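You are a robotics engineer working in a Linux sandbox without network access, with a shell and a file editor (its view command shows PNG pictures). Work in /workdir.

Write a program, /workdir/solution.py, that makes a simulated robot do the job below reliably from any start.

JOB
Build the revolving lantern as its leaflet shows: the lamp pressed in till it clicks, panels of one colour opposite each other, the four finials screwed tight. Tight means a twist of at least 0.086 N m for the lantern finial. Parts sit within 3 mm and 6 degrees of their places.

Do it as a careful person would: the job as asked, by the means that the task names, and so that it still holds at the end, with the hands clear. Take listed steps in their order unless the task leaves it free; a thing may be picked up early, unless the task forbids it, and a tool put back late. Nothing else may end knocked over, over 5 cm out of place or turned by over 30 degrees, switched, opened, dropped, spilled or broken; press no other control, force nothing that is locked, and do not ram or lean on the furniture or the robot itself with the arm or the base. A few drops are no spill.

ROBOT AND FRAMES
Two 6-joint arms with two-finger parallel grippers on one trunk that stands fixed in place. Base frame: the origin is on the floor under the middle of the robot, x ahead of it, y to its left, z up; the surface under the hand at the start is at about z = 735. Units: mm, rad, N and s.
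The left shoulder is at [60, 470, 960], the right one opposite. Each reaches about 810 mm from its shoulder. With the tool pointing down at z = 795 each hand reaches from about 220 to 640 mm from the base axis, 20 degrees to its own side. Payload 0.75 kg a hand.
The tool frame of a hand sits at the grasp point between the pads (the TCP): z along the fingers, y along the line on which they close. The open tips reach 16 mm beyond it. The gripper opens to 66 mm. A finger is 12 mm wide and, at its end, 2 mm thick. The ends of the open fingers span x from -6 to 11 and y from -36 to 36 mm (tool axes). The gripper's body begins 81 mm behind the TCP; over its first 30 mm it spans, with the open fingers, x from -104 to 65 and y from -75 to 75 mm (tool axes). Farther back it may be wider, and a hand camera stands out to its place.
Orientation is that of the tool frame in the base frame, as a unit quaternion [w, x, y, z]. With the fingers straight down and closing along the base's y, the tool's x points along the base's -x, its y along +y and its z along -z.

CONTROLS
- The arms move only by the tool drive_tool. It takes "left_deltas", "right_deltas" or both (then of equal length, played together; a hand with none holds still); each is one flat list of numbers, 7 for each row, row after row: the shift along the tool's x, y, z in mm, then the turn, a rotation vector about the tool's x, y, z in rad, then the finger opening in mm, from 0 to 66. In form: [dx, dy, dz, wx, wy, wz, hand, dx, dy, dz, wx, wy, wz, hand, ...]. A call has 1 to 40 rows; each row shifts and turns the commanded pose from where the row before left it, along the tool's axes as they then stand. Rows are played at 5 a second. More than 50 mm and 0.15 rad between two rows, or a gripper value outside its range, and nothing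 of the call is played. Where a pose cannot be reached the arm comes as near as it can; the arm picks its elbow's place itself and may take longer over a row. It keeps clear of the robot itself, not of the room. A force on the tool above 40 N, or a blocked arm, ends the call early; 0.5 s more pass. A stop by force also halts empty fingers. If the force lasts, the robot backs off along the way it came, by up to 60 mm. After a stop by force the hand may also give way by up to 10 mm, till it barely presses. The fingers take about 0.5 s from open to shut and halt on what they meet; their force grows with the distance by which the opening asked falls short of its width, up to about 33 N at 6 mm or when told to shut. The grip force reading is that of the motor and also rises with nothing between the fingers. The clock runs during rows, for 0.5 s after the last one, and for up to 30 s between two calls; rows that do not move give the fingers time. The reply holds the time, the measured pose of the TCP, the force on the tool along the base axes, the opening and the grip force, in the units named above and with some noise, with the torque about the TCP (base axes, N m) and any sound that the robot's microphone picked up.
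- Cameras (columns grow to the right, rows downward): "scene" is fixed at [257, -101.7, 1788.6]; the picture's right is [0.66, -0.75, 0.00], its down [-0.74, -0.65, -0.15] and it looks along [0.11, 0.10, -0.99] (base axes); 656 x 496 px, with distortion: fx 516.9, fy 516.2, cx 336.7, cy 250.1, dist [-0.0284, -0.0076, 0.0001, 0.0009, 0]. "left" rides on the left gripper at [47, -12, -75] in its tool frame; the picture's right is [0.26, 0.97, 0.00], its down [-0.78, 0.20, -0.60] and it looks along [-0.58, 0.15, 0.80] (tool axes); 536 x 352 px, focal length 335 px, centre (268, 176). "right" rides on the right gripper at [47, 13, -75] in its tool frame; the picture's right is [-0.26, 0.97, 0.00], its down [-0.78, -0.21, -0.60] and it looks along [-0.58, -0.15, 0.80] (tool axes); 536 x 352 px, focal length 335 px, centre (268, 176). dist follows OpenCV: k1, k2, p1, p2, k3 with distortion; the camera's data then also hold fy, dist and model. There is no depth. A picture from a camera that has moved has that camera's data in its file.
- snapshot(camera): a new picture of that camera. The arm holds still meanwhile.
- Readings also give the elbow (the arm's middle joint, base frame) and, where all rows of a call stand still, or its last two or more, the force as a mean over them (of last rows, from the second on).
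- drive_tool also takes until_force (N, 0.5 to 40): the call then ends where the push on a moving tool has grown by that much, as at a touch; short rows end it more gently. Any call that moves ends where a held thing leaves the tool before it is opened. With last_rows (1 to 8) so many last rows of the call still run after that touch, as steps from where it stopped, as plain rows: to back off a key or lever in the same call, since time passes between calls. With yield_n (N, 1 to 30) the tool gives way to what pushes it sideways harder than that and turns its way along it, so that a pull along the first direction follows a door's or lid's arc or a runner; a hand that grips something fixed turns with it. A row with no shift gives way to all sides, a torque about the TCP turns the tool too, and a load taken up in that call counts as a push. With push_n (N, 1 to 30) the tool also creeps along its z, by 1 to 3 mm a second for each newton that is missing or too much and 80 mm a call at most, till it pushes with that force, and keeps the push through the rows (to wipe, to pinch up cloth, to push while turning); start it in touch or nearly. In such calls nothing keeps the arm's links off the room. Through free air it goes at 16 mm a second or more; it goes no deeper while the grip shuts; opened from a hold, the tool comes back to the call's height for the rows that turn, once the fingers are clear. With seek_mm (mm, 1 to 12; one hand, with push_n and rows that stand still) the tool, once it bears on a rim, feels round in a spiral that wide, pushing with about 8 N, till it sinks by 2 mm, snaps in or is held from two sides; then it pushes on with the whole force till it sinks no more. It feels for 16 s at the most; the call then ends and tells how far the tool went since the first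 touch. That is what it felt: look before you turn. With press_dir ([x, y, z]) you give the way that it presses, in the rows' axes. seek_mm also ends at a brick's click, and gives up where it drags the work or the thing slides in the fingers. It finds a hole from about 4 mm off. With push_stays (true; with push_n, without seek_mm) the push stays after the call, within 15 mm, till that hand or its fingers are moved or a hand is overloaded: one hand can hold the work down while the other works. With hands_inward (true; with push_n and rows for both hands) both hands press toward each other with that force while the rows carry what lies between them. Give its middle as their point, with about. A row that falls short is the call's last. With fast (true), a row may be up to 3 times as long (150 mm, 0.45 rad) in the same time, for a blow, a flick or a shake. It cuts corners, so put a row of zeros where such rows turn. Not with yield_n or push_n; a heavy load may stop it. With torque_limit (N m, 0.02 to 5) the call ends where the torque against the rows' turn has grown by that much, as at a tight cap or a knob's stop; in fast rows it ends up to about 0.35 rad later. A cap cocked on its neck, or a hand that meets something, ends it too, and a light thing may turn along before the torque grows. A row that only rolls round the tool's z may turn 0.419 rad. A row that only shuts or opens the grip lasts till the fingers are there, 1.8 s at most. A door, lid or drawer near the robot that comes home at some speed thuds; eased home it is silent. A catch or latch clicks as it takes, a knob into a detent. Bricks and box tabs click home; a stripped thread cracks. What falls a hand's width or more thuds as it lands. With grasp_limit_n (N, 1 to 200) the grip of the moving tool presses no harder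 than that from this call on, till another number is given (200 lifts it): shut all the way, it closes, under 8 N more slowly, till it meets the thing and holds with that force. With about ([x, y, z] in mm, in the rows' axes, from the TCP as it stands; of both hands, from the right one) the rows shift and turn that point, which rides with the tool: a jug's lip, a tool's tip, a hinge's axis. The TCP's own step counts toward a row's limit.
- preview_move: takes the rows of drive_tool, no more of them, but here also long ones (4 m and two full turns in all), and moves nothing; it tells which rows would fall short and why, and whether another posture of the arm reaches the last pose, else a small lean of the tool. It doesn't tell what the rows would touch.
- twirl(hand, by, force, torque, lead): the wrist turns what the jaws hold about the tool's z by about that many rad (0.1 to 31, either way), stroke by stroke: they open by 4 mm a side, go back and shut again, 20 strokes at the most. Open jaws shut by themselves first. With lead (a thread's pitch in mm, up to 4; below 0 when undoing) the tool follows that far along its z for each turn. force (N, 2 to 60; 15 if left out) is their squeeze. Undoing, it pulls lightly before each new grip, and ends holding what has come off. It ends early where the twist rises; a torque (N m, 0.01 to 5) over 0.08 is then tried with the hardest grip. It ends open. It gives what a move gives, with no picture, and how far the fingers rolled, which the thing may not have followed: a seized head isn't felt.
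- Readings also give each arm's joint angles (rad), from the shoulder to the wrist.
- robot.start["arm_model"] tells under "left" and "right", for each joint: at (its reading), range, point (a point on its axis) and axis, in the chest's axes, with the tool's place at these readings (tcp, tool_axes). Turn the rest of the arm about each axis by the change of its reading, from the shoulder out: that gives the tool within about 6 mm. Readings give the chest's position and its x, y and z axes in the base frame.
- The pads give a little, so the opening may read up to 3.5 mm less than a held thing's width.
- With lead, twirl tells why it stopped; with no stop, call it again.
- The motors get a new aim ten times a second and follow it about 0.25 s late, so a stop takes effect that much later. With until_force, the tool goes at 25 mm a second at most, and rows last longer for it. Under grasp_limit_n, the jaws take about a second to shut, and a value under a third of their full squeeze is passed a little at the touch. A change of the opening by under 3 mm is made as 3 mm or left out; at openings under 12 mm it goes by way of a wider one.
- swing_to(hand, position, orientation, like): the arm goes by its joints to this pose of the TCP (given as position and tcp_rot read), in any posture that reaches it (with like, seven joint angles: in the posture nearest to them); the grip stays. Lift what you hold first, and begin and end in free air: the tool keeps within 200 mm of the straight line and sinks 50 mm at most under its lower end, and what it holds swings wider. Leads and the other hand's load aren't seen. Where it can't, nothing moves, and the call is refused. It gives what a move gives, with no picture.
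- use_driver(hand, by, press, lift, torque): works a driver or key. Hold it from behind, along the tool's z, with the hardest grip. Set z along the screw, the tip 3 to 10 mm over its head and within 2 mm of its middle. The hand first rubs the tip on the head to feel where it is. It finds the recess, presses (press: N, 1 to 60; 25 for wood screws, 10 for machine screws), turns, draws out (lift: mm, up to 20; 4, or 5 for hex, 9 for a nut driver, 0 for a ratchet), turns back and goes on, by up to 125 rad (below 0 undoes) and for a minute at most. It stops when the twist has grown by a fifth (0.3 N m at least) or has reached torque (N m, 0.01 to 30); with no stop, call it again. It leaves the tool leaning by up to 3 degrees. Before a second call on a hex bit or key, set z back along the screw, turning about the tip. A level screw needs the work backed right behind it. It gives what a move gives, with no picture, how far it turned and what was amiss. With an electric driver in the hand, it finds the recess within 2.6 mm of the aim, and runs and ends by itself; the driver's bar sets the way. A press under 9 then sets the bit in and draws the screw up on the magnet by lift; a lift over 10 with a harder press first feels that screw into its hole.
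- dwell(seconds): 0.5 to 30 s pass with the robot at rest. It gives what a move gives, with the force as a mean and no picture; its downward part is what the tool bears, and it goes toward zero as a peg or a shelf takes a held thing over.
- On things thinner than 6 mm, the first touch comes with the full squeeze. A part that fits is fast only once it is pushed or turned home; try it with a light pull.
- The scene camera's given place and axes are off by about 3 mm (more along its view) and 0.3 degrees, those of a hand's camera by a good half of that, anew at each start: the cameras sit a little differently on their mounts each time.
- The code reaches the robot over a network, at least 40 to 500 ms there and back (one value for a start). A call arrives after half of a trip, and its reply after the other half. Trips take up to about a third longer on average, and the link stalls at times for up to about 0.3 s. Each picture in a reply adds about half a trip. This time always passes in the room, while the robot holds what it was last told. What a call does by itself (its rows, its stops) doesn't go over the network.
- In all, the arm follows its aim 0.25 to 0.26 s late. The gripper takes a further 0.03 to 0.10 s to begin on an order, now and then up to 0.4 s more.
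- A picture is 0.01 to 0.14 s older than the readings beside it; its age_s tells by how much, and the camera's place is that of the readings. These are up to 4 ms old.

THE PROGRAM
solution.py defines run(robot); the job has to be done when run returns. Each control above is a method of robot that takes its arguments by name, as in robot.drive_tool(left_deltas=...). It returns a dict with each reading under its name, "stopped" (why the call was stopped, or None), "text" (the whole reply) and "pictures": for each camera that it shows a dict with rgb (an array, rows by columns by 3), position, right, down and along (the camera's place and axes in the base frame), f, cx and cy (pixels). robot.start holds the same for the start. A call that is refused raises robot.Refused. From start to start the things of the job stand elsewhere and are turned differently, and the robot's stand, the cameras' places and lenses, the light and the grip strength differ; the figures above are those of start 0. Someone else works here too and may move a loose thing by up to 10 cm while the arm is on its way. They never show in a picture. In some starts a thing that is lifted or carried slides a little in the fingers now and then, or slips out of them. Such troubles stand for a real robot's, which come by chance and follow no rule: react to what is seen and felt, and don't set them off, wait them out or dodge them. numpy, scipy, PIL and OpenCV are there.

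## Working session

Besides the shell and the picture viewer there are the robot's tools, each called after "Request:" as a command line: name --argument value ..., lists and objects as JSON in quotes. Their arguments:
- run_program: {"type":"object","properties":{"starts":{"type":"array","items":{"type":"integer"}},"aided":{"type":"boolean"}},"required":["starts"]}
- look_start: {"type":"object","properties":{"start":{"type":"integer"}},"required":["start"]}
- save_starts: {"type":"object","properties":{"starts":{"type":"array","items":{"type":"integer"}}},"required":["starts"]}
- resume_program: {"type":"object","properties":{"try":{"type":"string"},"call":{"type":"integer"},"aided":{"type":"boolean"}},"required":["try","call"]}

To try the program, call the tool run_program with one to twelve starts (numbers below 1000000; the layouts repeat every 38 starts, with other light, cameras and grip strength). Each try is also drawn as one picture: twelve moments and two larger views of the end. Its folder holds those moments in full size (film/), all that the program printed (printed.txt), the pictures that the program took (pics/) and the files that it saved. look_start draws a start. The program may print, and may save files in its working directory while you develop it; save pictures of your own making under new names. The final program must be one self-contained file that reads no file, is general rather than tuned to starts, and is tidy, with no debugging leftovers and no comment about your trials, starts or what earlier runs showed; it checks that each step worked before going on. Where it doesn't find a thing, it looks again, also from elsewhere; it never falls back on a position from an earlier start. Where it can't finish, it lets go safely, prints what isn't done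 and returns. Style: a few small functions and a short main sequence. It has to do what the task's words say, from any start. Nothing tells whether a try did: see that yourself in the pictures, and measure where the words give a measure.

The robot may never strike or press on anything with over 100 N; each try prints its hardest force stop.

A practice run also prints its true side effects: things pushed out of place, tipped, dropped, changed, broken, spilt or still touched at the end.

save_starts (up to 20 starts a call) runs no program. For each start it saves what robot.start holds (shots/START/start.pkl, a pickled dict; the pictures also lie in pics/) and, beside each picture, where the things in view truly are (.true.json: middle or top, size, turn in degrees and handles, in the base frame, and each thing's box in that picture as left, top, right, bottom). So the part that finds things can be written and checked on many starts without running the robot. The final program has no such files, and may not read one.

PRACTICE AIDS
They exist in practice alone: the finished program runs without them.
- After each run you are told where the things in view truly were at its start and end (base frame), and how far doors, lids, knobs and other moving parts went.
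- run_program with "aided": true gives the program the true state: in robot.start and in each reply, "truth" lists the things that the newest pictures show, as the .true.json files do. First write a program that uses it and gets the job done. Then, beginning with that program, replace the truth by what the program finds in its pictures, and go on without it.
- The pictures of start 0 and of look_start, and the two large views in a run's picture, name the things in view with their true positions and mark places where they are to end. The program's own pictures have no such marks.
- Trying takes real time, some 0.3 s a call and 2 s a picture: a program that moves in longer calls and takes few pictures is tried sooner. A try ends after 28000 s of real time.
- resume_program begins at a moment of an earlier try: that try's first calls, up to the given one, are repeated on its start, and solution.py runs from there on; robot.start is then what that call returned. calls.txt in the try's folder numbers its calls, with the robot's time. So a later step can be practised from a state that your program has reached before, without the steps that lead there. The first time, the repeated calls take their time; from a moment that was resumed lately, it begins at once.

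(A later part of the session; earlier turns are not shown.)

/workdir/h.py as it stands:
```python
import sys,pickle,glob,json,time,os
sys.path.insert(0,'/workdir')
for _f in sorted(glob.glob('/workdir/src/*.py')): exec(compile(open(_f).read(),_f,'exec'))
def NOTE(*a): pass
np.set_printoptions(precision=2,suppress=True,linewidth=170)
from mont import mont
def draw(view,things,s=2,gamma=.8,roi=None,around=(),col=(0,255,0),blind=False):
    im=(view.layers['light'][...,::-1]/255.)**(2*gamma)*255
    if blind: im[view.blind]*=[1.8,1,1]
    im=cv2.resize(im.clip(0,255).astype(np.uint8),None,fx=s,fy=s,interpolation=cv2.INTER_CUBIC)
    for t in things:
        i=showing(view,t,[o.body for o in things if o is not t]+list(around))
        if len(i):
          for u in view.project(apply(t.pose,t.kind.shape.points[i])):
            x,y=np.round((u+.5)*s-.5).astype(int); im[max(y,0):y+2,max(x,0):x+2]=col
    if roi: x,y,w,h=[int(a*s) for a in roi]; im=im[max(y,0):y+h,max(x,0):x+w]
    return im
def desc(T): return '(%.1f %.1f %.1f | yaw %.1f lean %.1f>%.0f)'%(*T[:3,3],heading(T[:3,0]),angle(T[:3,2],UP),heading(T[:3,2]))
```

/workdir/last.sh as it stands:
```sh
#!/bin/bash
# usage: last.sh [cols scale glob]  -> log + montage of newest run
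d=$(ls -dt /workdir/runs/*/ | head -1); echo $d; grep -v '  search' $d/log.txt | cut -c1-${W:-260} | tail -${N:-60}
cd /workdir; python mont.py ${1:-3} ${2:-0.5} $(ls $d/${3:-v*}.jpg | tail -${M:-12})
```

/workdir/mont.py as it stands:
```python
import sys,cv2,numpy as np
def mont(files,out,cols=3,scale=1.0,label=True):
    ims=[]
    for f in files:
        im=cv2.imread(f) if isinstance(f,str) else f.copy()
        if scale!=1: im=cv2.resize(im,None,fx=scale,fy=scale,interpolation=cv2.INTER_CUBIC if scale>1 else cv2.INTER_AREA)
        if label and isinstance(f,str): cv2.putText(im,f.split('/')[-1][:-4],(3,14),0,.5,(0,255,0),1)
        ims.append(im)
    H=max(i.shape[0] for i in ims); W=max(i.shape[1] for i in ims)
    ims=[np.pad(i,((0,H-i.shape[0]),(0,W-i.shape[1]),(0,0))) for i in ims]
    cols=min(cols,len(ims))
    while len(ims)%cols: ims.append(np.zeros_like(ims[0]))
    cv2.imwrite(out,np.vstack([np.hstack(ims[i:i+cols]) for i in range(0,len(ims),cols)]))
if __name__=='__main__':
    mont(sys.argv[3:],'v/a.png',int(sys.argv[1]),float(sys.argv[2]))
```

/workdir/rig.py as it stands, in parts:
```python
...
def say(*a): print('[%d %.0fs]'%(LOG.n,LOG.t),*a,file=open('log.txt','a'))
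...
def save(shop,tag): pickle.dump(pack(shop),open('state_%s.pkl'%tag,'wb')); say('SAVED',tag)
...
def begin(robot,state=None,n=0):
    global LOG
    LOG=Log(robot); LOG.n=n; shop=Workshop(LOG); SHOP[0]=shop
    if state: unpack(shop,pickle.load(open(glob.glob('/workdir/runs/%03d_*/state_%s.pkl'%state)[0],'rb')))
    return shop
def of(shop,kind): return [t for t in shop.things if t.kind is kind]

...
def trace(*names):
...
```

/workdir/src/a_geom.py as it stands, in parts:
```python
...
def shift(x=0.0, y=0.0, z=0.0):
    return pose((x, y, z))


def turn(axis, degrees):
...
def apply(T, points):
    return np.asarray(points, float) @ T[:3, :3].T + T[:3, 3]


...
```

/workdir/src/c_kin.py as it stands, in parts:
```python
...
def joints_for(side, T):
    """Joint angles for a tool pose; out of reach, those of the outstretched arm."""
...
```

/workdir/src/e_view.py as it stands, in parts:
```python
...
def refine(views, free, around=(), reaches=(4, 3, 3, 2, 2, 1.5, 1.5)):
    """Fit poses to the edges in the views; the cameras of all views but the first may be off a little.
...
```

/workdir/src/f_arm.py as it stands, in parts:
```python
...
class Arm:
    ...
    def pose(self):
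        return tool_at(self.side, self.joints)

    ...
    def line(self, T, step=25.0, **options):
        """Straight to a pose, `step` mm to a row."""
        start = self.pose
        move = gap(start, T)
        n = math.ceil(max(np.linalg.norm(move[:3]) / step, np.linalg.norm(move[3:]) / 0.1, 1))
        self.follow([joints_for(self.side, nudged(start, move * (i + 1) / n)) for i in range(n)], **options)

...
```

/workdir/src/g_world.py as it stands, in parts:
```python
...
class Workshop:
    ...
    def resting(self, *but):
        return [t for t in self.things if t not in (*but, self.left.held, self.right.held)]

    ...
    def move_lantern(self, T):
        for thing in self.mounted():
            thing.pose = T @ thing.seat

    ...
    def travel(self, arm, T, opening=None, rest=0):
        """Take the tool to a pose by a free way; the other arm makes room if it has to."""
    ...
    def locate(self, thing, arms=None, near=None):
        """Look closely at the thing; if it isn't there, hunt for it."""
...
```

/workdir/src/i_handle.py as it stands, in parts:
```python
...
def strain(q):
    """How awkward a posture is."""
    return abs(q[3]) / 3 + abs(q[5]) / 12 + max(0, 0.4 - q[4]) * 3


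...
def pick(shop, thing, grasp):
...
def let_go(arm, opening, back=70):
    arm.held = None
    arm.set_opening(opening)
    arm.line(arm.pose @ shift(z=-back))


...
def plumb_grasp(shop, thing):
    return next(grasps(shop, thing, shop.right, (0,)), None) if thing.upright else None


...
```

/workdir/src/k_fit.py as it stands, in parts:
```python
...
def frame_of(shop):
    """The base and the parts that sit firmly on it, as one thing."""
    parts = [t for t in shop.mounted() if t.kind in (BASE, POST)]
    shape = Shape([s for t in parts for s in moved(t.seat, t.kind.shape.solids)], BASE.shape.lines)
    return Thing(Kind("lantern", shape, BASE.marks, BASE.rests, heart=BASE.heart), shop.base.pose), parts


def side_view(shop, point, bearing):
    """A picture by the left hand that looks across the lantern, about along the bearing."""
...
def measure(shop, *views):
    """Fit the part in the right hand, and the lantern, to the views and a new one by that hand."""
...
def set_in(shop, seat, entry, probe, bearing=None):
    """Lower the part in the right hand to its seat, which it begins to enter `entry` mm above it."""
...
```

```bash
cd /workdir; M=15 ./last.sh
```

```text
/workdir/runs/019_start3/
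[357 636s] SAVED passed4
[361 644s]   fit v[3, 2] panel 0.79 (361.2 -265.5 911.4 | yaw 0.8 lean 1.5>113) d[-2.9 -0.2 -0.8]; lantern 0.88 (360.0 -212.8 744.9 | yaw 0.2 lean 0.4>138) d[ 0.4  0.3 -0.1]
[365 647s]   fit v[5, 4] panel 0.84 (358.8 -263.0 882.5 | yaw -0.9 lean 0.5>88) d[-0.4  0.1  0.5]; lantern 0.88 (359.9 -213.0 745.1 | yaw 0.3 lean 0.3>137) d[-0.1 -0.2  0.2]
[366 649s] NOTE peck (0, 0) [-0.4   0.48 -1.3  -0.27  0.3   0.16] [0.4, 1.3, 1.9]
[367 652s] NOTE seated [-0.27  0.17 -0.83 -0.16 -0.05 -0.15] [-0.5, 0.2, 11.9]
[367 652s] err [-0.18 -0.13 -0.82 -0.16 -0.05 -0.14]
[371 656s]   fit v[6] panel 0.62 (359.7 -262.3 775.0 | yaw 0.4 lean 0.2>52) d[-0.   0.5 -1.3]; lantern 0.87 (361.2 -212.8 744.2 | yaw 0.2 lean 0.2>-124) d[ 1.4  0.1 -0.9]
[371 656s] panel in base (-1.6 -49.4 31.0 | yaw 0.1 lean 0.4>54)
[371 656s] SAVED panel4
[371 656s] > pick  panel[502. 140. 796.] G(left [501.5 179.9 801.9] tilt68 w3)
[373 663s]   fit v[7] panel 0.48 (505.3 140.6 744.6 | yaw 90.7 lean 0.2>-155) d[2.9 0.2 0. ]
[375 666s] > close_on left panel[505. 140. 796.] 3
[376 667s] < close_on True left w1.8 f33 cpu0
[376 667s] < pick None cpu0
[380 674s]   fit v[8] panel 0.93 (331.1 -66.6 900.2 | yaw 45.1 lean 4.1>134) d[ 0.1 -2.3 -0.2]
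[383 677s] > close_on right panel[328. -64. 952.] 3
[384 678s] < close_on True right w2.2 f33 cpu0
[386 681s] SAVED passed5
[390 688s]   fit v[10, 9] panel 0.90 (361.4 -164.2 910.2 | yaw -0.0 lean 0.2>-46) d[-1.4  1.  -0.2]; lantern 0.87 (360.1 -212.7 744.4 | yaw 0.1 lean 0.3>135) d[-1.2  0.2  0.2]
[393 690s]   fit v[12, 11] panel 0.88 (357.5 -161.7 886.2 | yaw 0.3 lean 0.3>96) d[ 0.4  0.1 -0.4]; lantern 0.88 (360.0 -212.7 744.6 | yaw 0.2 lean 0.4>138) d[-0.2  0.   0.3]
[394 692s] NOTE peck (0, 0) [-1.02  0.34 -0.19  0.07  0.24  0.08] [0.7, 0.9, 2.0]
[395 695s] NOTE seated [ 0.11  0.63  0.87  0.43 -0.1   0.05] [0.1, 0.7, 12.7]
[395 695s] err [ 0.29  1.37  0.87  0.42 -0.1   0.05]
[399 699s]   fit v[13] panel 0.90 (359.4 -168.6 776.6 | yaw 0.3 lean 4.8>92) d[ 0.  -1.9  1. ]; lantern 0.84 (361.0 -212.8 743.8 | yaw 0.2 lean 0.2>-167) d[ 1.  -0.2 -0.8]
[399 699s] panel in base (-1.3 44.3 32.7 | yaw 0.1 lean 4.8>89)
[399 699s] SAVED panel5
[399 699s] > pick  panel[550. 141. 796.] G(left [549.5 180.8 801.9] tilt68 w3)
[401 706s]   fit v[14] panel 0.87 (553.9 139.8 744.7 | yaw 91.3 lean 2.5>176) d[ 1.4 -1.3  0. ]
[403 708s] > close_on left panel[552. 140. 796.] 3
[404 710s] < close_on True left w1.8 f33 cpu0
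[404 710s] < pick None cpu0
[409 721s]   fit v[15] panel 0.95 (326.9 -60.0 899.9 | yaw 44.7 lean 1.2>67) d[ 0.6  1.3 -1.3]
[412 724s] > close_on right panel[327. -59. 951.] 3
[413 725s] < close_on True right w1.8 f33 cpu0
[415 728s] SAVED passed6
[419 736s]   fit v[17, 16] panel 0.96 (311.0 -213.1 905.4 | yaw 90.3 lean 1.3>-103) d[-1.1 -0.2  1.1]; lantern 0.87 (360.4 -212.3 744.0 | yaw 0.1 lean 0.3>174) d[-0.6  0.5  0.2]
[422 738s]   fit v[19, 18] panel 0.97 (308.6 -213.4 884.9 | yaw 90.0 lean 0.4>-120) d[-0.6 -0.  -0. ]; lantern 0.87 (360.4 -212.7 744.3 | yaw 0.2 lean 0.3>155) d[ 0.  -0.4  0.3]
[423 740s] NOTE peck (0, 0) [ 0.55  0.12 -0.3   0.28 -0.1  -0.34] [1.6, 0.0, 2.7]
[424 743s] NOTE seated [ 1.09  0.43  1.08 -0.   -0.21 -0.06] [1.0, -0.4, 7.2]
[424 743s] err [ 1.47  0.43  1.08 -0.   -0.21 -0.06]
[428 747s]   fit v[20] panel 0.80 (317.7 -212.6 776.8 | yaw 89.9 lean 4.7>175) d[3.5 0.5 1.6]; lantern 0.84 (361.7 -212.9 744.0 | yaw 0.2 lean 0.2>-161) d[ 1.3 -0.2 -0.3]
[428 747s] panel in base (-43.9 0.5 33.0 | yaw 89.8 lean 4.5>174)
[428 747s] SAVED panel6
[428 747s] > pick  panel[598. 142. 796.] G(left [597.5 181.7 801.9] tilt68 w3)
[430 754s]   fit v[21] panel 0.81 (602.2 141.4 744.7 | yaw 91.2 lean 2.4>173) d[ 1.8 -0.6  0. ]
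[432 757s] > close_on left panel[600. 142. 796.] 3
[433 758s] < close_on True left w1.8 f33 cpu0
[433 758s] < pick None cpu0
[437 765s]   fit v[22] panel 0.92 (329.7 -60.5 900.0 | yaw 45.0 lean 0.9>157) d[-0.7  1.7 -1.1]
[440 768s] > close_on right panel[329. -60. 951.] 3
[441 769s] < close_on True right w1.8 f33 cpu0
[443 771s] SAVED passed7
[447 779s]   fit v[24, 23] panel 0.94 (410.0 -215.5 913.7 | yaw 90.2 lean 0.6>108) d[-0.7 -0.1 -3.1]; lantern 0.86 (360.3 -212.0 743.9 | yaw 0.3 lean 0.0>-122) d[-1.3  0.9 -0. ]
[450 781s]   fit v[26, 25] panel 0.91 (410.2 -212.6 885.6 | yaw 90.3 lean 0.2>-146) d[ 0.3  0.1 -0.5]; lantern 0.84 (360.2 -212.3 744.0 | yaw 0.2 lean 0.0>-169) d[-0.1 -0.2  0. ]
[451 784s] NOTE peck (0, 0) [ 0.5  -1.06 -0.27 -0.11 -0.3   0.07] [0.6, -1.0, 2.2]
[452 787s] NOTE seated [ 1.74 -0.5   1.17 -0.12 -0.4  -0.01] [0.2, -1.6, 10.8]
[452 787s] err [ 2.4  -0.7   1.17 -0.12 -0.39 -0.01]
[456 791s]   fit v[27] panel 0.80 (410.3 -212.0 775.3 | yaw 91.0 lean 1.2>39) d[1.1 0.8 0.4]; lantern 0.83 (361.2 -213.3 744.3 | yaw 0.2 lean 0.0>-149) d[ 1.  -1.   0.4]
[456 791s] panel in base (49.2 1.1 31.0 | yaw 90.7 lean 1.3>39)
[456 791s] SAVED panel7
```

View /workdir/v/a.png

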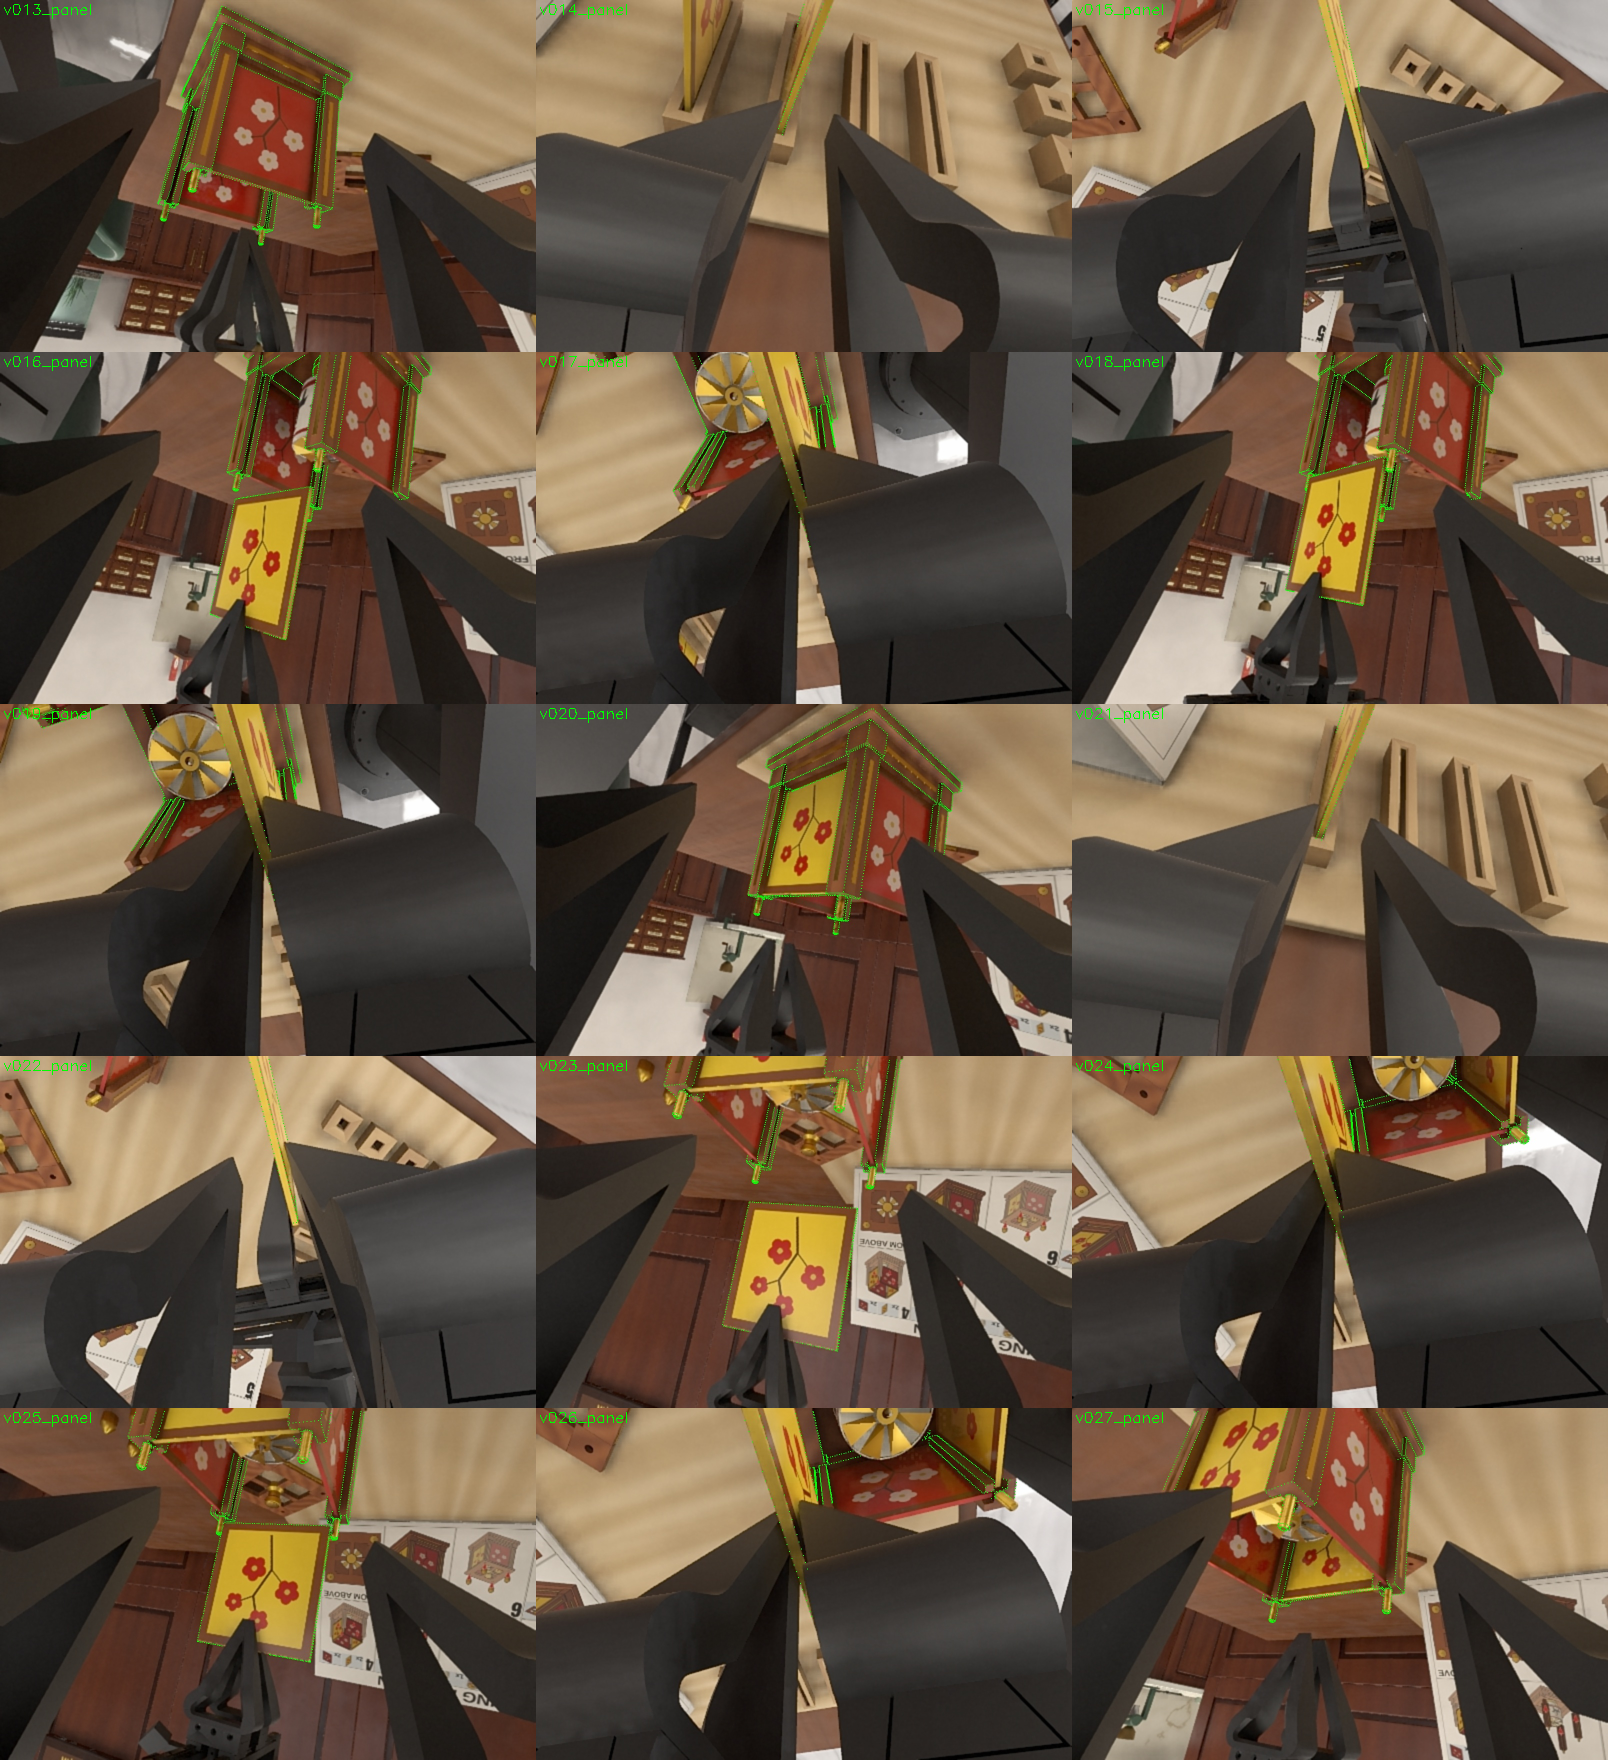

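```bash
cd /workdir; cat > solution.py <<'E'
import sys; sys.path.insert(0,'/workdir')
from rig import *
def run(robot):
    shop=begin(robot,(19,'panel7'),456)
    trace('pick','close_on')
    base=shop.base; arm=shop.right
    roof,=of(shop,ROOF)
    shop.locate(roof,[arm]); g=plumb_grasp(shop,roof); h.pick(shop,roof,g); arm.line(shift(z=50)@arm.pose,step=12)
    seat=min((shift(z=136)@turn('z',a) for a in range(0,360,90)),key=lambda s:strain(joints_for('right',base.pose@s@inv(arm.grip))))
    set_in(shop,seat,16,7,-60)
    let_go(arm,37,60); roof.seat=seat; shop.move_lantern(base.pose)
    view=side_view(shop,roof.heart,-60); L,parts=frame_of(shop)
    h.refine([view,arm.view()],[(roof,pose(roof.heart),(2,2,2,2,2,2)),(L,pose(base.heart),(3,3,2,.5,.5,2))],[t.body for t in shop.resting(roof,*parts)])
    say('roof in base',desc(inv(L.pose)@roof.pose)); shop.move_lantern(L.pose)
    save(shop,'roof')
    f=of(shop,FINIAL)[0]
    shop.locate(f,[arm]); g=plumb_grasp(shop,f); h.pick(shop,f,g); arm.line(shift(z=50)@arm.pose,step=12)
    seat=min((shift(50,50,144)@turn('z',a) for a in range(0,360,15)),key=lambda s:strain(joints_for('right',base.pose@s@inv(arm.grip))))
    tool=lambda up: base.pose@shift(z=up)@seat@inv(arm.grip)
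    shop.travel(arm,tool(40),rest=1)
    for up in (25,12):
        arm.line(tool(up),step=10); measure(shop,side_view(shop,apply(base.pose@seat,(0,0,15)),-60)); say('grip',desc(arm.grip))
    save(shop,'hover')
    for up in (8,6,4,2):
        arm.line(tool(up),step=2,trust=0,rest=3); h.NOTE(up,gap(tool(0),arm.pose),arm.reply['right_mean force'])
    measure(shop,side_view(shop,apply(base.pose@seat,(0,0,15)),-60)); say('grip',desc(arm.grip),desc(inv(base.pose)@f.pose))
    save(shop,'on')
E
```

```text
(no output)
```

Request:
resume_program --try "019_start3" --call 456

```text
start 3: the program crashed; ended at 848 s after 36 calls; force stops 0; side effects: lantern finial0 is still touched; picture: runs/020_start3/film.png
truly, at the start (base frame, mm): lantern base middle [504.0, -116.0, 759.0], turned 3.0 degrees; lantern drum middle [311.0, -127.0, 775.0], turned -42.0 degrees; lantern post middle [355.0, 194.0, 815.0], turned -90.0 degrees; lantern post middle [355.0, 144.0, 815.0], turned -90.0 degrees; lantern post middle [355.0, 94.0, 815.0], turned -90.0 degrees; lantern post middle [356.0, 44.0, 815.0], turned -90.0 degrees; red lantern panel middle [458.0, 135.0, 795.0], turned -90.0 degrees; yellow lantern panel middle [554.0, 136.0, 795.0], turned -90.0 degrees; red lantern panel middle [506.0, 136.0, 795.0], turned -90.0 degrees; yellow lantern panel middle [602.0, 136.0, 795.0], turned -90.0 degrees; lantern roof middle [590.0, -302.0, 760.0], turned 37.0 degrees; spindle lamp middle [405.0, -53.0, 758.0], turned -150.0 degrees; lantern finial middle [319.0, -9.0, 753.0], turned 115.0 degrees; lantern finial middle [425.0, 64.0, 753.0], turned 127.0 degrees; lantern finial middle [334.0, -309.0, 753.0], turned -89.0 degrees; lantern finial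 middle [435.0, -360.0, 744.0], turned -146.0 degrees
truly, at the end (base frame, mm): lantern base middle [360.0, -216.0, 759.0], turned 0.0 degrees; lantern drum middle [361.0, -216.0, 816.0], turned 15.0 degrees; lantern post middle [410.0, -166.0, 826.0], turned 180.0 degrees; lantern post middle [310.0, -165.0, 826.0], turned -90.0 degrees; lantern post middle [310.0, -265.0, 826.0], turned -1.0 degrees; lantern post middle [410.0, -266.0, 826.0], turned 89.0 degrees; red lantern panel middle [360.0, -266.0, 826.0], turned -180.0 degrees; yellow lantern panel middle [310.0, -215.0, 826.0], turned -90.0 degrees; red lantern panel middle [360.0, -165.0, 826.0], turned -180.0 degrees; yellow lantern panel middle [410.0, -216.0, 826.0], turned -90.0 degrees; lantern roof middle [360.0, -216.0, 896.0], turned 90.0 degrees; lantern finial middle [409.0, -372.0, 798.0], turned -97.0 degrees; lantern finial middle [481.0, -474.0, 747.0], turned -32.0 degrees; lantern finial middle [433.0, -473.0, 747.0], turned -135.0 degrees; lantern finial middle [430.0, -424.0, 747.0], turned -56.0 degrees; lantern work board middle [592.0, -49.0, 749.0], turned -90.0 degrees
Traceback (most recent call last):
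  File "solution.py", line 20, in run
    shop.travel(arm,tool(40),rest=1)
    ~~~~~~~~~~~^^^^^^^^^^^^^^^^^^^^^
  File "/workdir/src/g_world.py", line 82, in travel
    raise Trouble(f"no free way for the {arm.side} arm")
h.Trouble: no free way for the right arm
```

```bash
cd /workdir; M=15 ./last.sh
```

```text
/workdir/runs/020_start3/
[458 793s]   fit v[0] roof 0.93 (590.8 -297.3 745.4 | yaw 37.0 lean 0.2>136) d[-0.8 -0.6  1.4]
[458 793s] > pick  roof[ 591. -297.  770.] G(right [ 590.7 -297.2  776.4] tilt0 w24)
[460 795s]   fit v[1] roof 0.90 (590.2 -297.8 745.5 | yaw 37.1 lean 0.3>160) d[-0.6 -0.5  0.1]
[462 798s] > close_on right roof[ 590. -298.  770.] 24
[463 799s] < close_on True right w20.2 f33 cpu0
[463 799s] < pick None cpu0
[469 816s]   fit v[3, 2] roof 0.78 (361.0 -214.9 925.4 | yaw 90.0 lean 0.5>-69) d[-0.4 -0.6 -0.7]; lantern 0.77 (360.1 -213.0 744.2 | yaw -0.1 lean 0.1>-47) d[-1.   0.2 -0.1]
[473 819s]   fit v[5, 4] roof 0.82 (361.4 -215.6 900.1 | yaw 89.7 lean 0.1>-159) d[-0.1  0.   0.2]; lantern 0.86 (360.2 -212.7 744.5 | yaw 0.2 lean 0.1>74) d[0.1 0.4 0.3]
[474 822s] NOTE peck (0, 0) [ 2.43  1.12  7.21  0.61 -0.7  -0.12] [0.8, -1.3, 10.7]
[477 822s]   fit v[7, 6] roof 0.84 (359.2 -213.7 900.5 | yaw 90.7 lean 0.5>78) d[ 0.   0.  -0.7]; lantern 0.82 (360.2 -212.7 744.8 | yaw 0.3 lean 0.2>106) d[-0.   0.   0.2]
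[478 824s] NOTE peck (0, 0) [ 0.36  0.15  0.4  -0.2   0.14 -0.08] [1.0, 0.3, 0.8]
[479 826s] NOTE seated [ 0.8   0.88  0.2   0.06 -0.11 -0.16] [1.4, 0.4, 8.7]
[483 828s]   fit v[8, 9] roof 0.86 (361.3 -214.1 879.6 | yaw 90.0 lean 0.2>143) d[ 1.1 -1.7 -1.2]; lantern 0.52 (359.5 -215.0 746.2 | yaw 1.8 lean 0.8>161) d[-1.  -2.2  1.4]
[483 828s] roof in base (3.5 0.2 133.4 | yaw 88.2 lean 0.6>-14)
[483 828s] SAVED roof
[485 834s]   fit v[10] finial 0.72 (408.6 -368.1 734.8 | yaw -3.1 lean 0.8>103) d[ 0.1  0.1 -0.2]
[485 834s] > pick  finial[ 409. -368.  744.] G(right [ 408.6 -367.9  753. ] tilt0 w18)
[487 836s]   fit v[11] finial 0.74 (409.1 -368.1 734.0 | yaw -3.0 lean 1.1>157) d[ 0.4 -0.1 -0.8]
[489 839s] > close_on right finial[ 409. -368.  743.] 18.2
[490 840s] < close_on True right w16.6 f33 cpu0
[490 840s] < pick None cpu0
```

View /workdir/v/a.png

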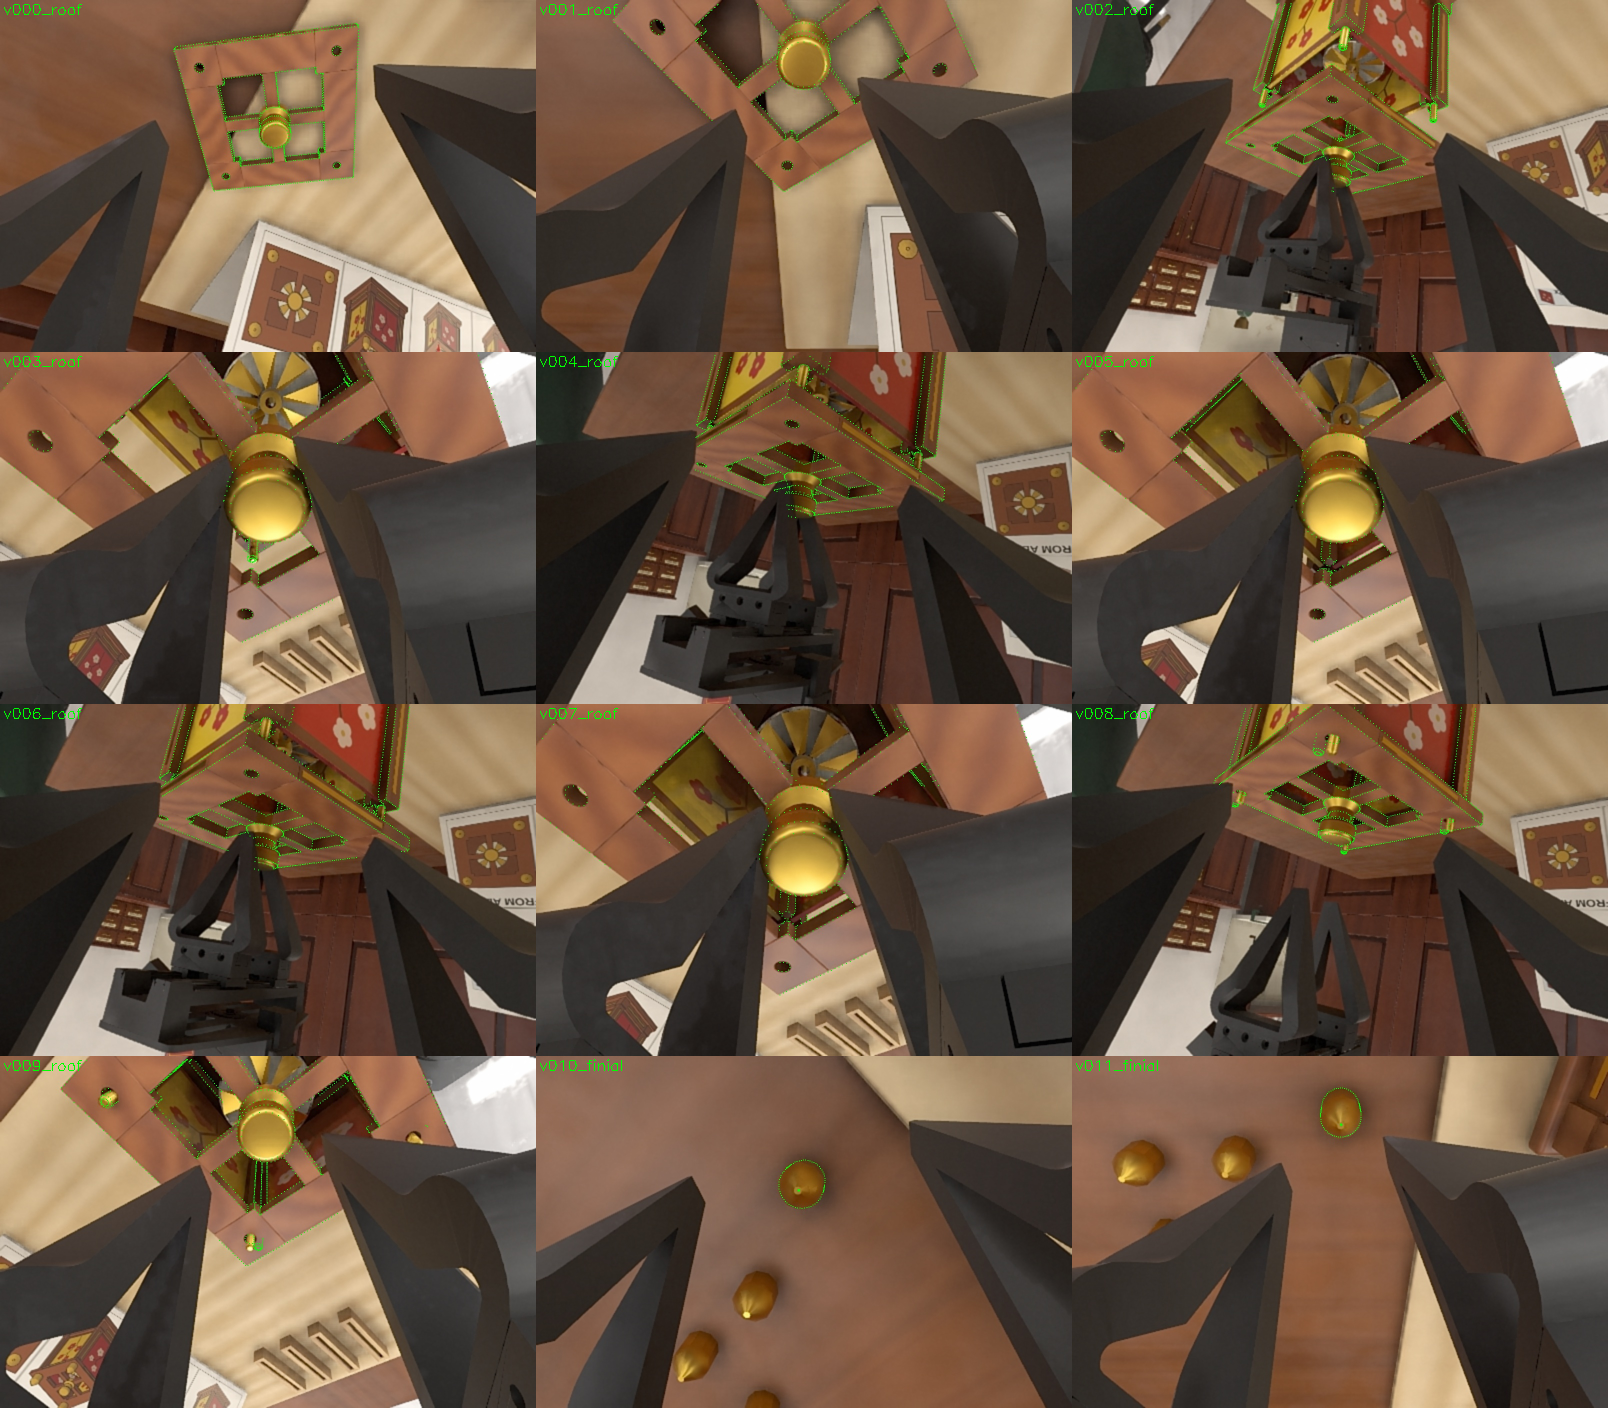

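```bash
cd /workdir; wc -l src/*.py; cat src/a_geom.py src/b_shape.py src/c_kin.py
```

```text
   69 src/a_geom.py
   98 src/b_shape.py
   82 src/c_kin.py
  110 src/d_parts.py
  222 src/e_view.py
  117 src/f_arm.py
  178 src/g_world.py
  105 src/h_survey.py
  220 src/i_handle.py
   61 src/j_pass.py
   67 src/k_fit.py
 1329 total
import functools
import itertools
import math
from dataclasses import dataclass

import cv2
import numpy as np
from scipy.optimize import least_squares
from scipy.spatial import ConvexHull
from scipy.spatial.transform import Rotation

UP = np.array([0.0, 0.0, 1.0])


# ---------------------------------------------------------------- poses (4 x 4, mm)

def unit(v):
    v = np.asarray(v, float)
    return v / (np.linalg.norm(v, axis=-1, keepdims=True) + 1e-12)


def pose(position=(0, 0, 0), rotation=np.eye(3)):
    T = np.eye(4)
    T[:3, :3], T[:3, 3] = rotation, position
    return T


def shift(x=0.0, y=0.0, z=0.0):
    return pose((x, y, z))


def turn(axis, degrees):
    i = "xyz".index(axis)
    j, k = (i + 1) % 3, (i + 2) % 3
    T = np.eye(4)
    T[j, j] = T[k, k] = np.cos(np.radians(degrees))
    T[k, j] = np.sin(np.radians(degrees))
    T[j, k] = -T[k, j]
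    return T


def inv(T):
    return pose(-T[:3, :3].T @ T[:3, 3], T[:3, :3].T)


def apply(T, points):
    return np.asarray(points, float) @ T[:3, :3].T + T[:3, 3]


def nudged(T, step):
    """T shifted by step[:3] and turned about its own origin by step[3:], along the outer axes."""
    return pose(T[:3, 3] + step[:3], cv2.Rodrigues(np.array(step[3:], float))[0] @ T[:3, :3])


def gap(A, B):
    """The step that nudges A to B."""
    return np.r_[B[:3, 3] - A[:3, 3], Rotation.from_matrix(B[:3, :3] @ A[:3, :3].T).as_rotvec()]


def heading(v):
    return np.degrees(np.arctan2(v[1], v[0]))


def wrap(degrees, period=360.0):
    return (degrees + period / 2) % period - period / 2


def angle(a, b):
    return np.degrees(np.arccos(np.clip(unit(a) @ unit(b), -1, 1)))


# ---------------------------------------------------------------- shapes

def box(x, y, z):
    """Corners of a box; each side is a (from, to) pair or a half width."""
    return np.array(list(itertools.product(*[s if np.ndim(s) else (-s, s) for s in (x, y, z)])), float)


def circle(r, z, n=24):
    a = np.arange(n) * 2 * np.pi / n
    return np.c_[r * np.cos(a), r * np.sin(a), np.full(n, float(z))]


def lathe(*profile, n=24):
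    return np.vstack([circle(r, z, n) for r, z in profile])


def square(half, z):
    return box(half, half, (z, z))[[0, 2, 6, 4]]


def moved(T, point_sets):
    return [apply(T, p) for p in point_sets]


def fourfold(*point_sets):
    return [p for a in (0, 90, 180, 270) for p in moved(turn("z", a), point_sets)]


class Shape:
    """Convex solids and closed lines drawn on them, with sample points on all their edges."""

    def __init__(self, solids, lines=(), spacing=2.0):
        hulls = [ConvexHull(s) for s in solids]
        faces = [np.unique(h.equations.round(5), axis=0) for h in hulls]
        self.solids = [s[h.vertices] for s, h in zip(solids, hulls)]
        self.corners, self.lines = np.vstack(self.solids), list(lines)
        self.middle = (self.corners.min(0) + self.corners.max(0)) / 2
        self.radius = np.linalg.norm(self.corners - self.middle, axis=1).max()
        self.planes = np.vstack(faces)
        self.first = np.cumsum([0] + [len(f) for f in faces[:-1]])
        edges = [e for h in hulls for e in self.hull_edges(h)]
        edges += [(a, b, UP, UP) for line in lines for a, b in zip(line, np.roll(line, 1, 0))]
        rows = []
        for a, b, n1, n2 in edges:
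            n, along = max(1, round(np.linalg.norm(b - a) / spacing)), unit(b - a)
            rows += [(a + (b - a) * (i + 0.5) / n, along, n1, n2) for i in range(n)]
        points, along, n1, n2 = np.array(rows).transpose(1, 0, 2)
        bend = (n1 * n2).sum(1)
        filled = sum(self.depth(points + 0.1 * d) < 0 for d in (n1 - n2, n2 - n1, n1 + n2))
        keep = (bend > 0.5) | (filled % 2 == 0)
        self.points, self.along, self.n1, self.n2 = points[keep], along[keep], n1[keep], n2[keep]
        self.smooth = ((bend > 0.75) & (bend < 0.99999))[keep]
        self.sparse = self.points[np.unique((self.points / 5).round(), axis=0, return_index=True)[1]]

    @staticmethod
    def hull_edges(hull):
        for i, (corners, others) in enumerate(zip(hull.simplices, hull.neighbors)):
            for k, j in enumerate(others):
                n1, n2 = hull.equations[i, :3], hull.equations[j, :3]
                if i < j and n1 @ n2 < 0.9999:
                    yield (*hull.points[np.delete(corners, k)], n1, n2)

    def depth(self, points):
        """About how far each point lies outside the shape; below 0 inside it."""
        d = self.planes[:, :3] @ points.T + self.planes[:, 3:]
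        return np.min([faces.max(0) for faces in np.split(d, self.first[1:])], axis=0)

    def hides(self, points, eye):
        """Which of the points the shape hides from the eye."""
        outside = points @ self.planes[:, :3].T + self.planes[:, 3] + 0.05
        rate = (eye - points) @ self.planes[:, :3].T + 1e-9
        at = -outside / rate
        enter = np.maximum.reduceat(np.where(rate < 0, at, 0), self.first, axis=1)
        leave = np.minimum.reduceat(np.where(rate > 0, at, 1), self.first, axis=1)
        return (np.maximum(enter, 0) < np.minimum(leave, 1)).any(1)

    def outline(self, eye):
        """Indices of the edge samples that show from the eye."""
        ray = eye - self.points
        grazed = (ray * self.n1).sum(1) * (ray * self.n2).sum(1) < 0
        index = np.flatnonzero(~self.smooth | grazed)
        return index[~self.hides(self.points[index], eye)]


def clearance(shape, at, others, enough=30.0):
    """Least distance, up to `enough`, from a shape at a pose to other (shape, pose) pairs."""
    least = enough
    for other, there in others:
        T = inv(there) @ at
        if np.linalg.norm(apply(T, shape.middle) - other.middle) < shape.radius + other.radius + enough:
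            for a, b, move in ((shape, other, T), (other, shape, inv(T))):
                points = apply(move, a.sparse)
                near = (points > b.corners.min(0) - enough) & (points < b.corners.max(0) + enough)
                if near.all(1).any():
                    least = min(least, b.depth(points[near.all(1)]).min())
    return least


# ---------------------------------------------------------------- the arms' geometry

SHOULDER = {"left": np.array([60.0, 470.0, 960.0]), "right": np.array([60.0, -470.0, 960.0])}
UPPER_ARM, FOREARM, HAND = np.array([60.0, 0.0, 300.0]), 300.0, 199.7
LOWEST = np.array([-1.5, -0.9, 0.45, -2.6, 0.13, -2.85])
HIGHEST = np.array([1.5, 1.2, 2.7, 2.6, 2.05, 2.85])
JOINT_AXES = (2, 1, 1, 2, 1, 2)


def links(side, q):
    """The frames of the six joints, then that of the tool."""
    steps = [SHOULDER[side], (0, 0, 0), UPPER_ARM, (0, 0, FOREARM), (0, 0, 0), (0, 0, 0)]
    frames, T = [], np.eye(4)
    for step, axis, a in zip(steps, JOINT_AXES, np.degrees(q)):
        T = T @ pose(step) @ turn("xyz"[axis], a)
        frames.append(T)
    return frames + [T @ shift(z=HAND)]


def tool_at(side, q):
    return links(side, q)[-1]


def joints_for(side, T):
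    """Joint angles for a tool pose; out of reach, those of the outstretched arm."""
    w = T[:3, 3] - HAND * T[:3, 2] - SHOULDER[side]
    upper, lean, far = np.linalg.norm(UPPER_ARM), math.atan2(UPPER_ARM[0], UPPER_ARM[2]), np.linalg.norm(w)
    bend = math.acos(min(1, (far ** 2 - upper ** 2 - FOREARM ** 2) / (2 * upper * FOREARM)))
    waist, elbow = math.atan2(w[1], w[0]), bend + lean
    shoulder = math.atan2(math.hypot(w[0], w[1]), w[2]) - math.asin(FOREARM * math.sin(bend) / far) - lean
    R = (turn("z", math.degrees(waist)) @ turn("y", math.degrees(shoulder + elbow)))[:3, :3].T @ T[:3, :3]
    return np.array([waist, shoulder, elbow, math.atan2(R[1, 2], R[0, 2]),
                     math.acos(min(1, R[2, 2])), math.atan2(R[2, 1], -R[2, 0])])


def lag(side, q, direction):
    """How far a command must lead the joints, against weight and friction, to bring them to q."""
    frames, load = links(side, q), np.zeros(6)
    for link, point, newtons in ((1, (20, 0, 200), 7.8), (2, (0, 0, 190), 7.4), (5, (-8, 0, 80), 8.3)):
        for j in range(link + 1):
            lever = (apply(frames[link], point) - frames[j][:3, 3]) / 1000
            load[j] += frames[j][:3, JOINT_AXES[j]] @ (-lever[1] * newtons, lever[0] * newtons, 0)
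    sag = load * (0, 0.175, 0.095, 0.6, 0.4, 0) + (0, 0, 0, 0, 0.12, 0)
    friction = np.abs(load) * (0, 0.098, 0.11, 0, 0, 0) + (0.28, 0, 0, 0.12, 0.1, 0.28)
    return np.radians(friction * direction - sag)


def pointing(point, bearing, tilt=0.0, roll=0.0):
    """A tool pose: fingers down and the camera facing `bearing`, then tilted that way and rolled."""
    return pose(point) @ turn("z", bearing) @ turn("x", roll) @ turn("y", 180 - tilt)


def fingers(opening, tip=box(6.3, (0, 2.2), (16, 16)), root=box(27, (0, 25), (-46, -81))):
    finger = np.vstack([tip, root]) + (0, opening / 2, 0)
    return [finger, finger * (1, -1, 1)]


@functools.cache
def finger_shape(opening):
    """The fingers as their own camera sees them."""
    return Shape(fingers(opening, box((-3, 8), (0.5, 2.7), (17, 17)), box(20, (7, 28), (-46, -81))), spacing=50)


@functools.cache
def gripper_shape(side, opening):
    camera = box((20, 66), 11, (-97, -70)) + (0, MOUNT[side][1, 3], 0)
    return Shape(fingers(opening) + [camera, box(24, 75, (-101, -80)), box((-25, 37), 35, (-140, -98)),
                                     box((-104, -25), 24, (-145, -107)), box(40, 40, (-235, -140))], spacing=4)


FOREARM_SHAPE = Shape([box(32, 36, (-20, FOREARM))], spacing=10)
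PLATFORM = Shape([box((-300, 186), 620, (-100, 0))], spacing=12), shift(z=842)


def nominal_mount(sign):
    right, along = unit([0.2557 * sign, 0.9668, 0]), unit([-0.5768, 0.1524 * sign, 0.8025])
    return pose((47.2, -12.4 * sign, -75.8), Rotation.from_matrix(np.c_[right, np.cross(along, right), along]).as_matrix())


MOUNT = {"left": nominal_mount(1), "right": nominal_mount(-1)}
```

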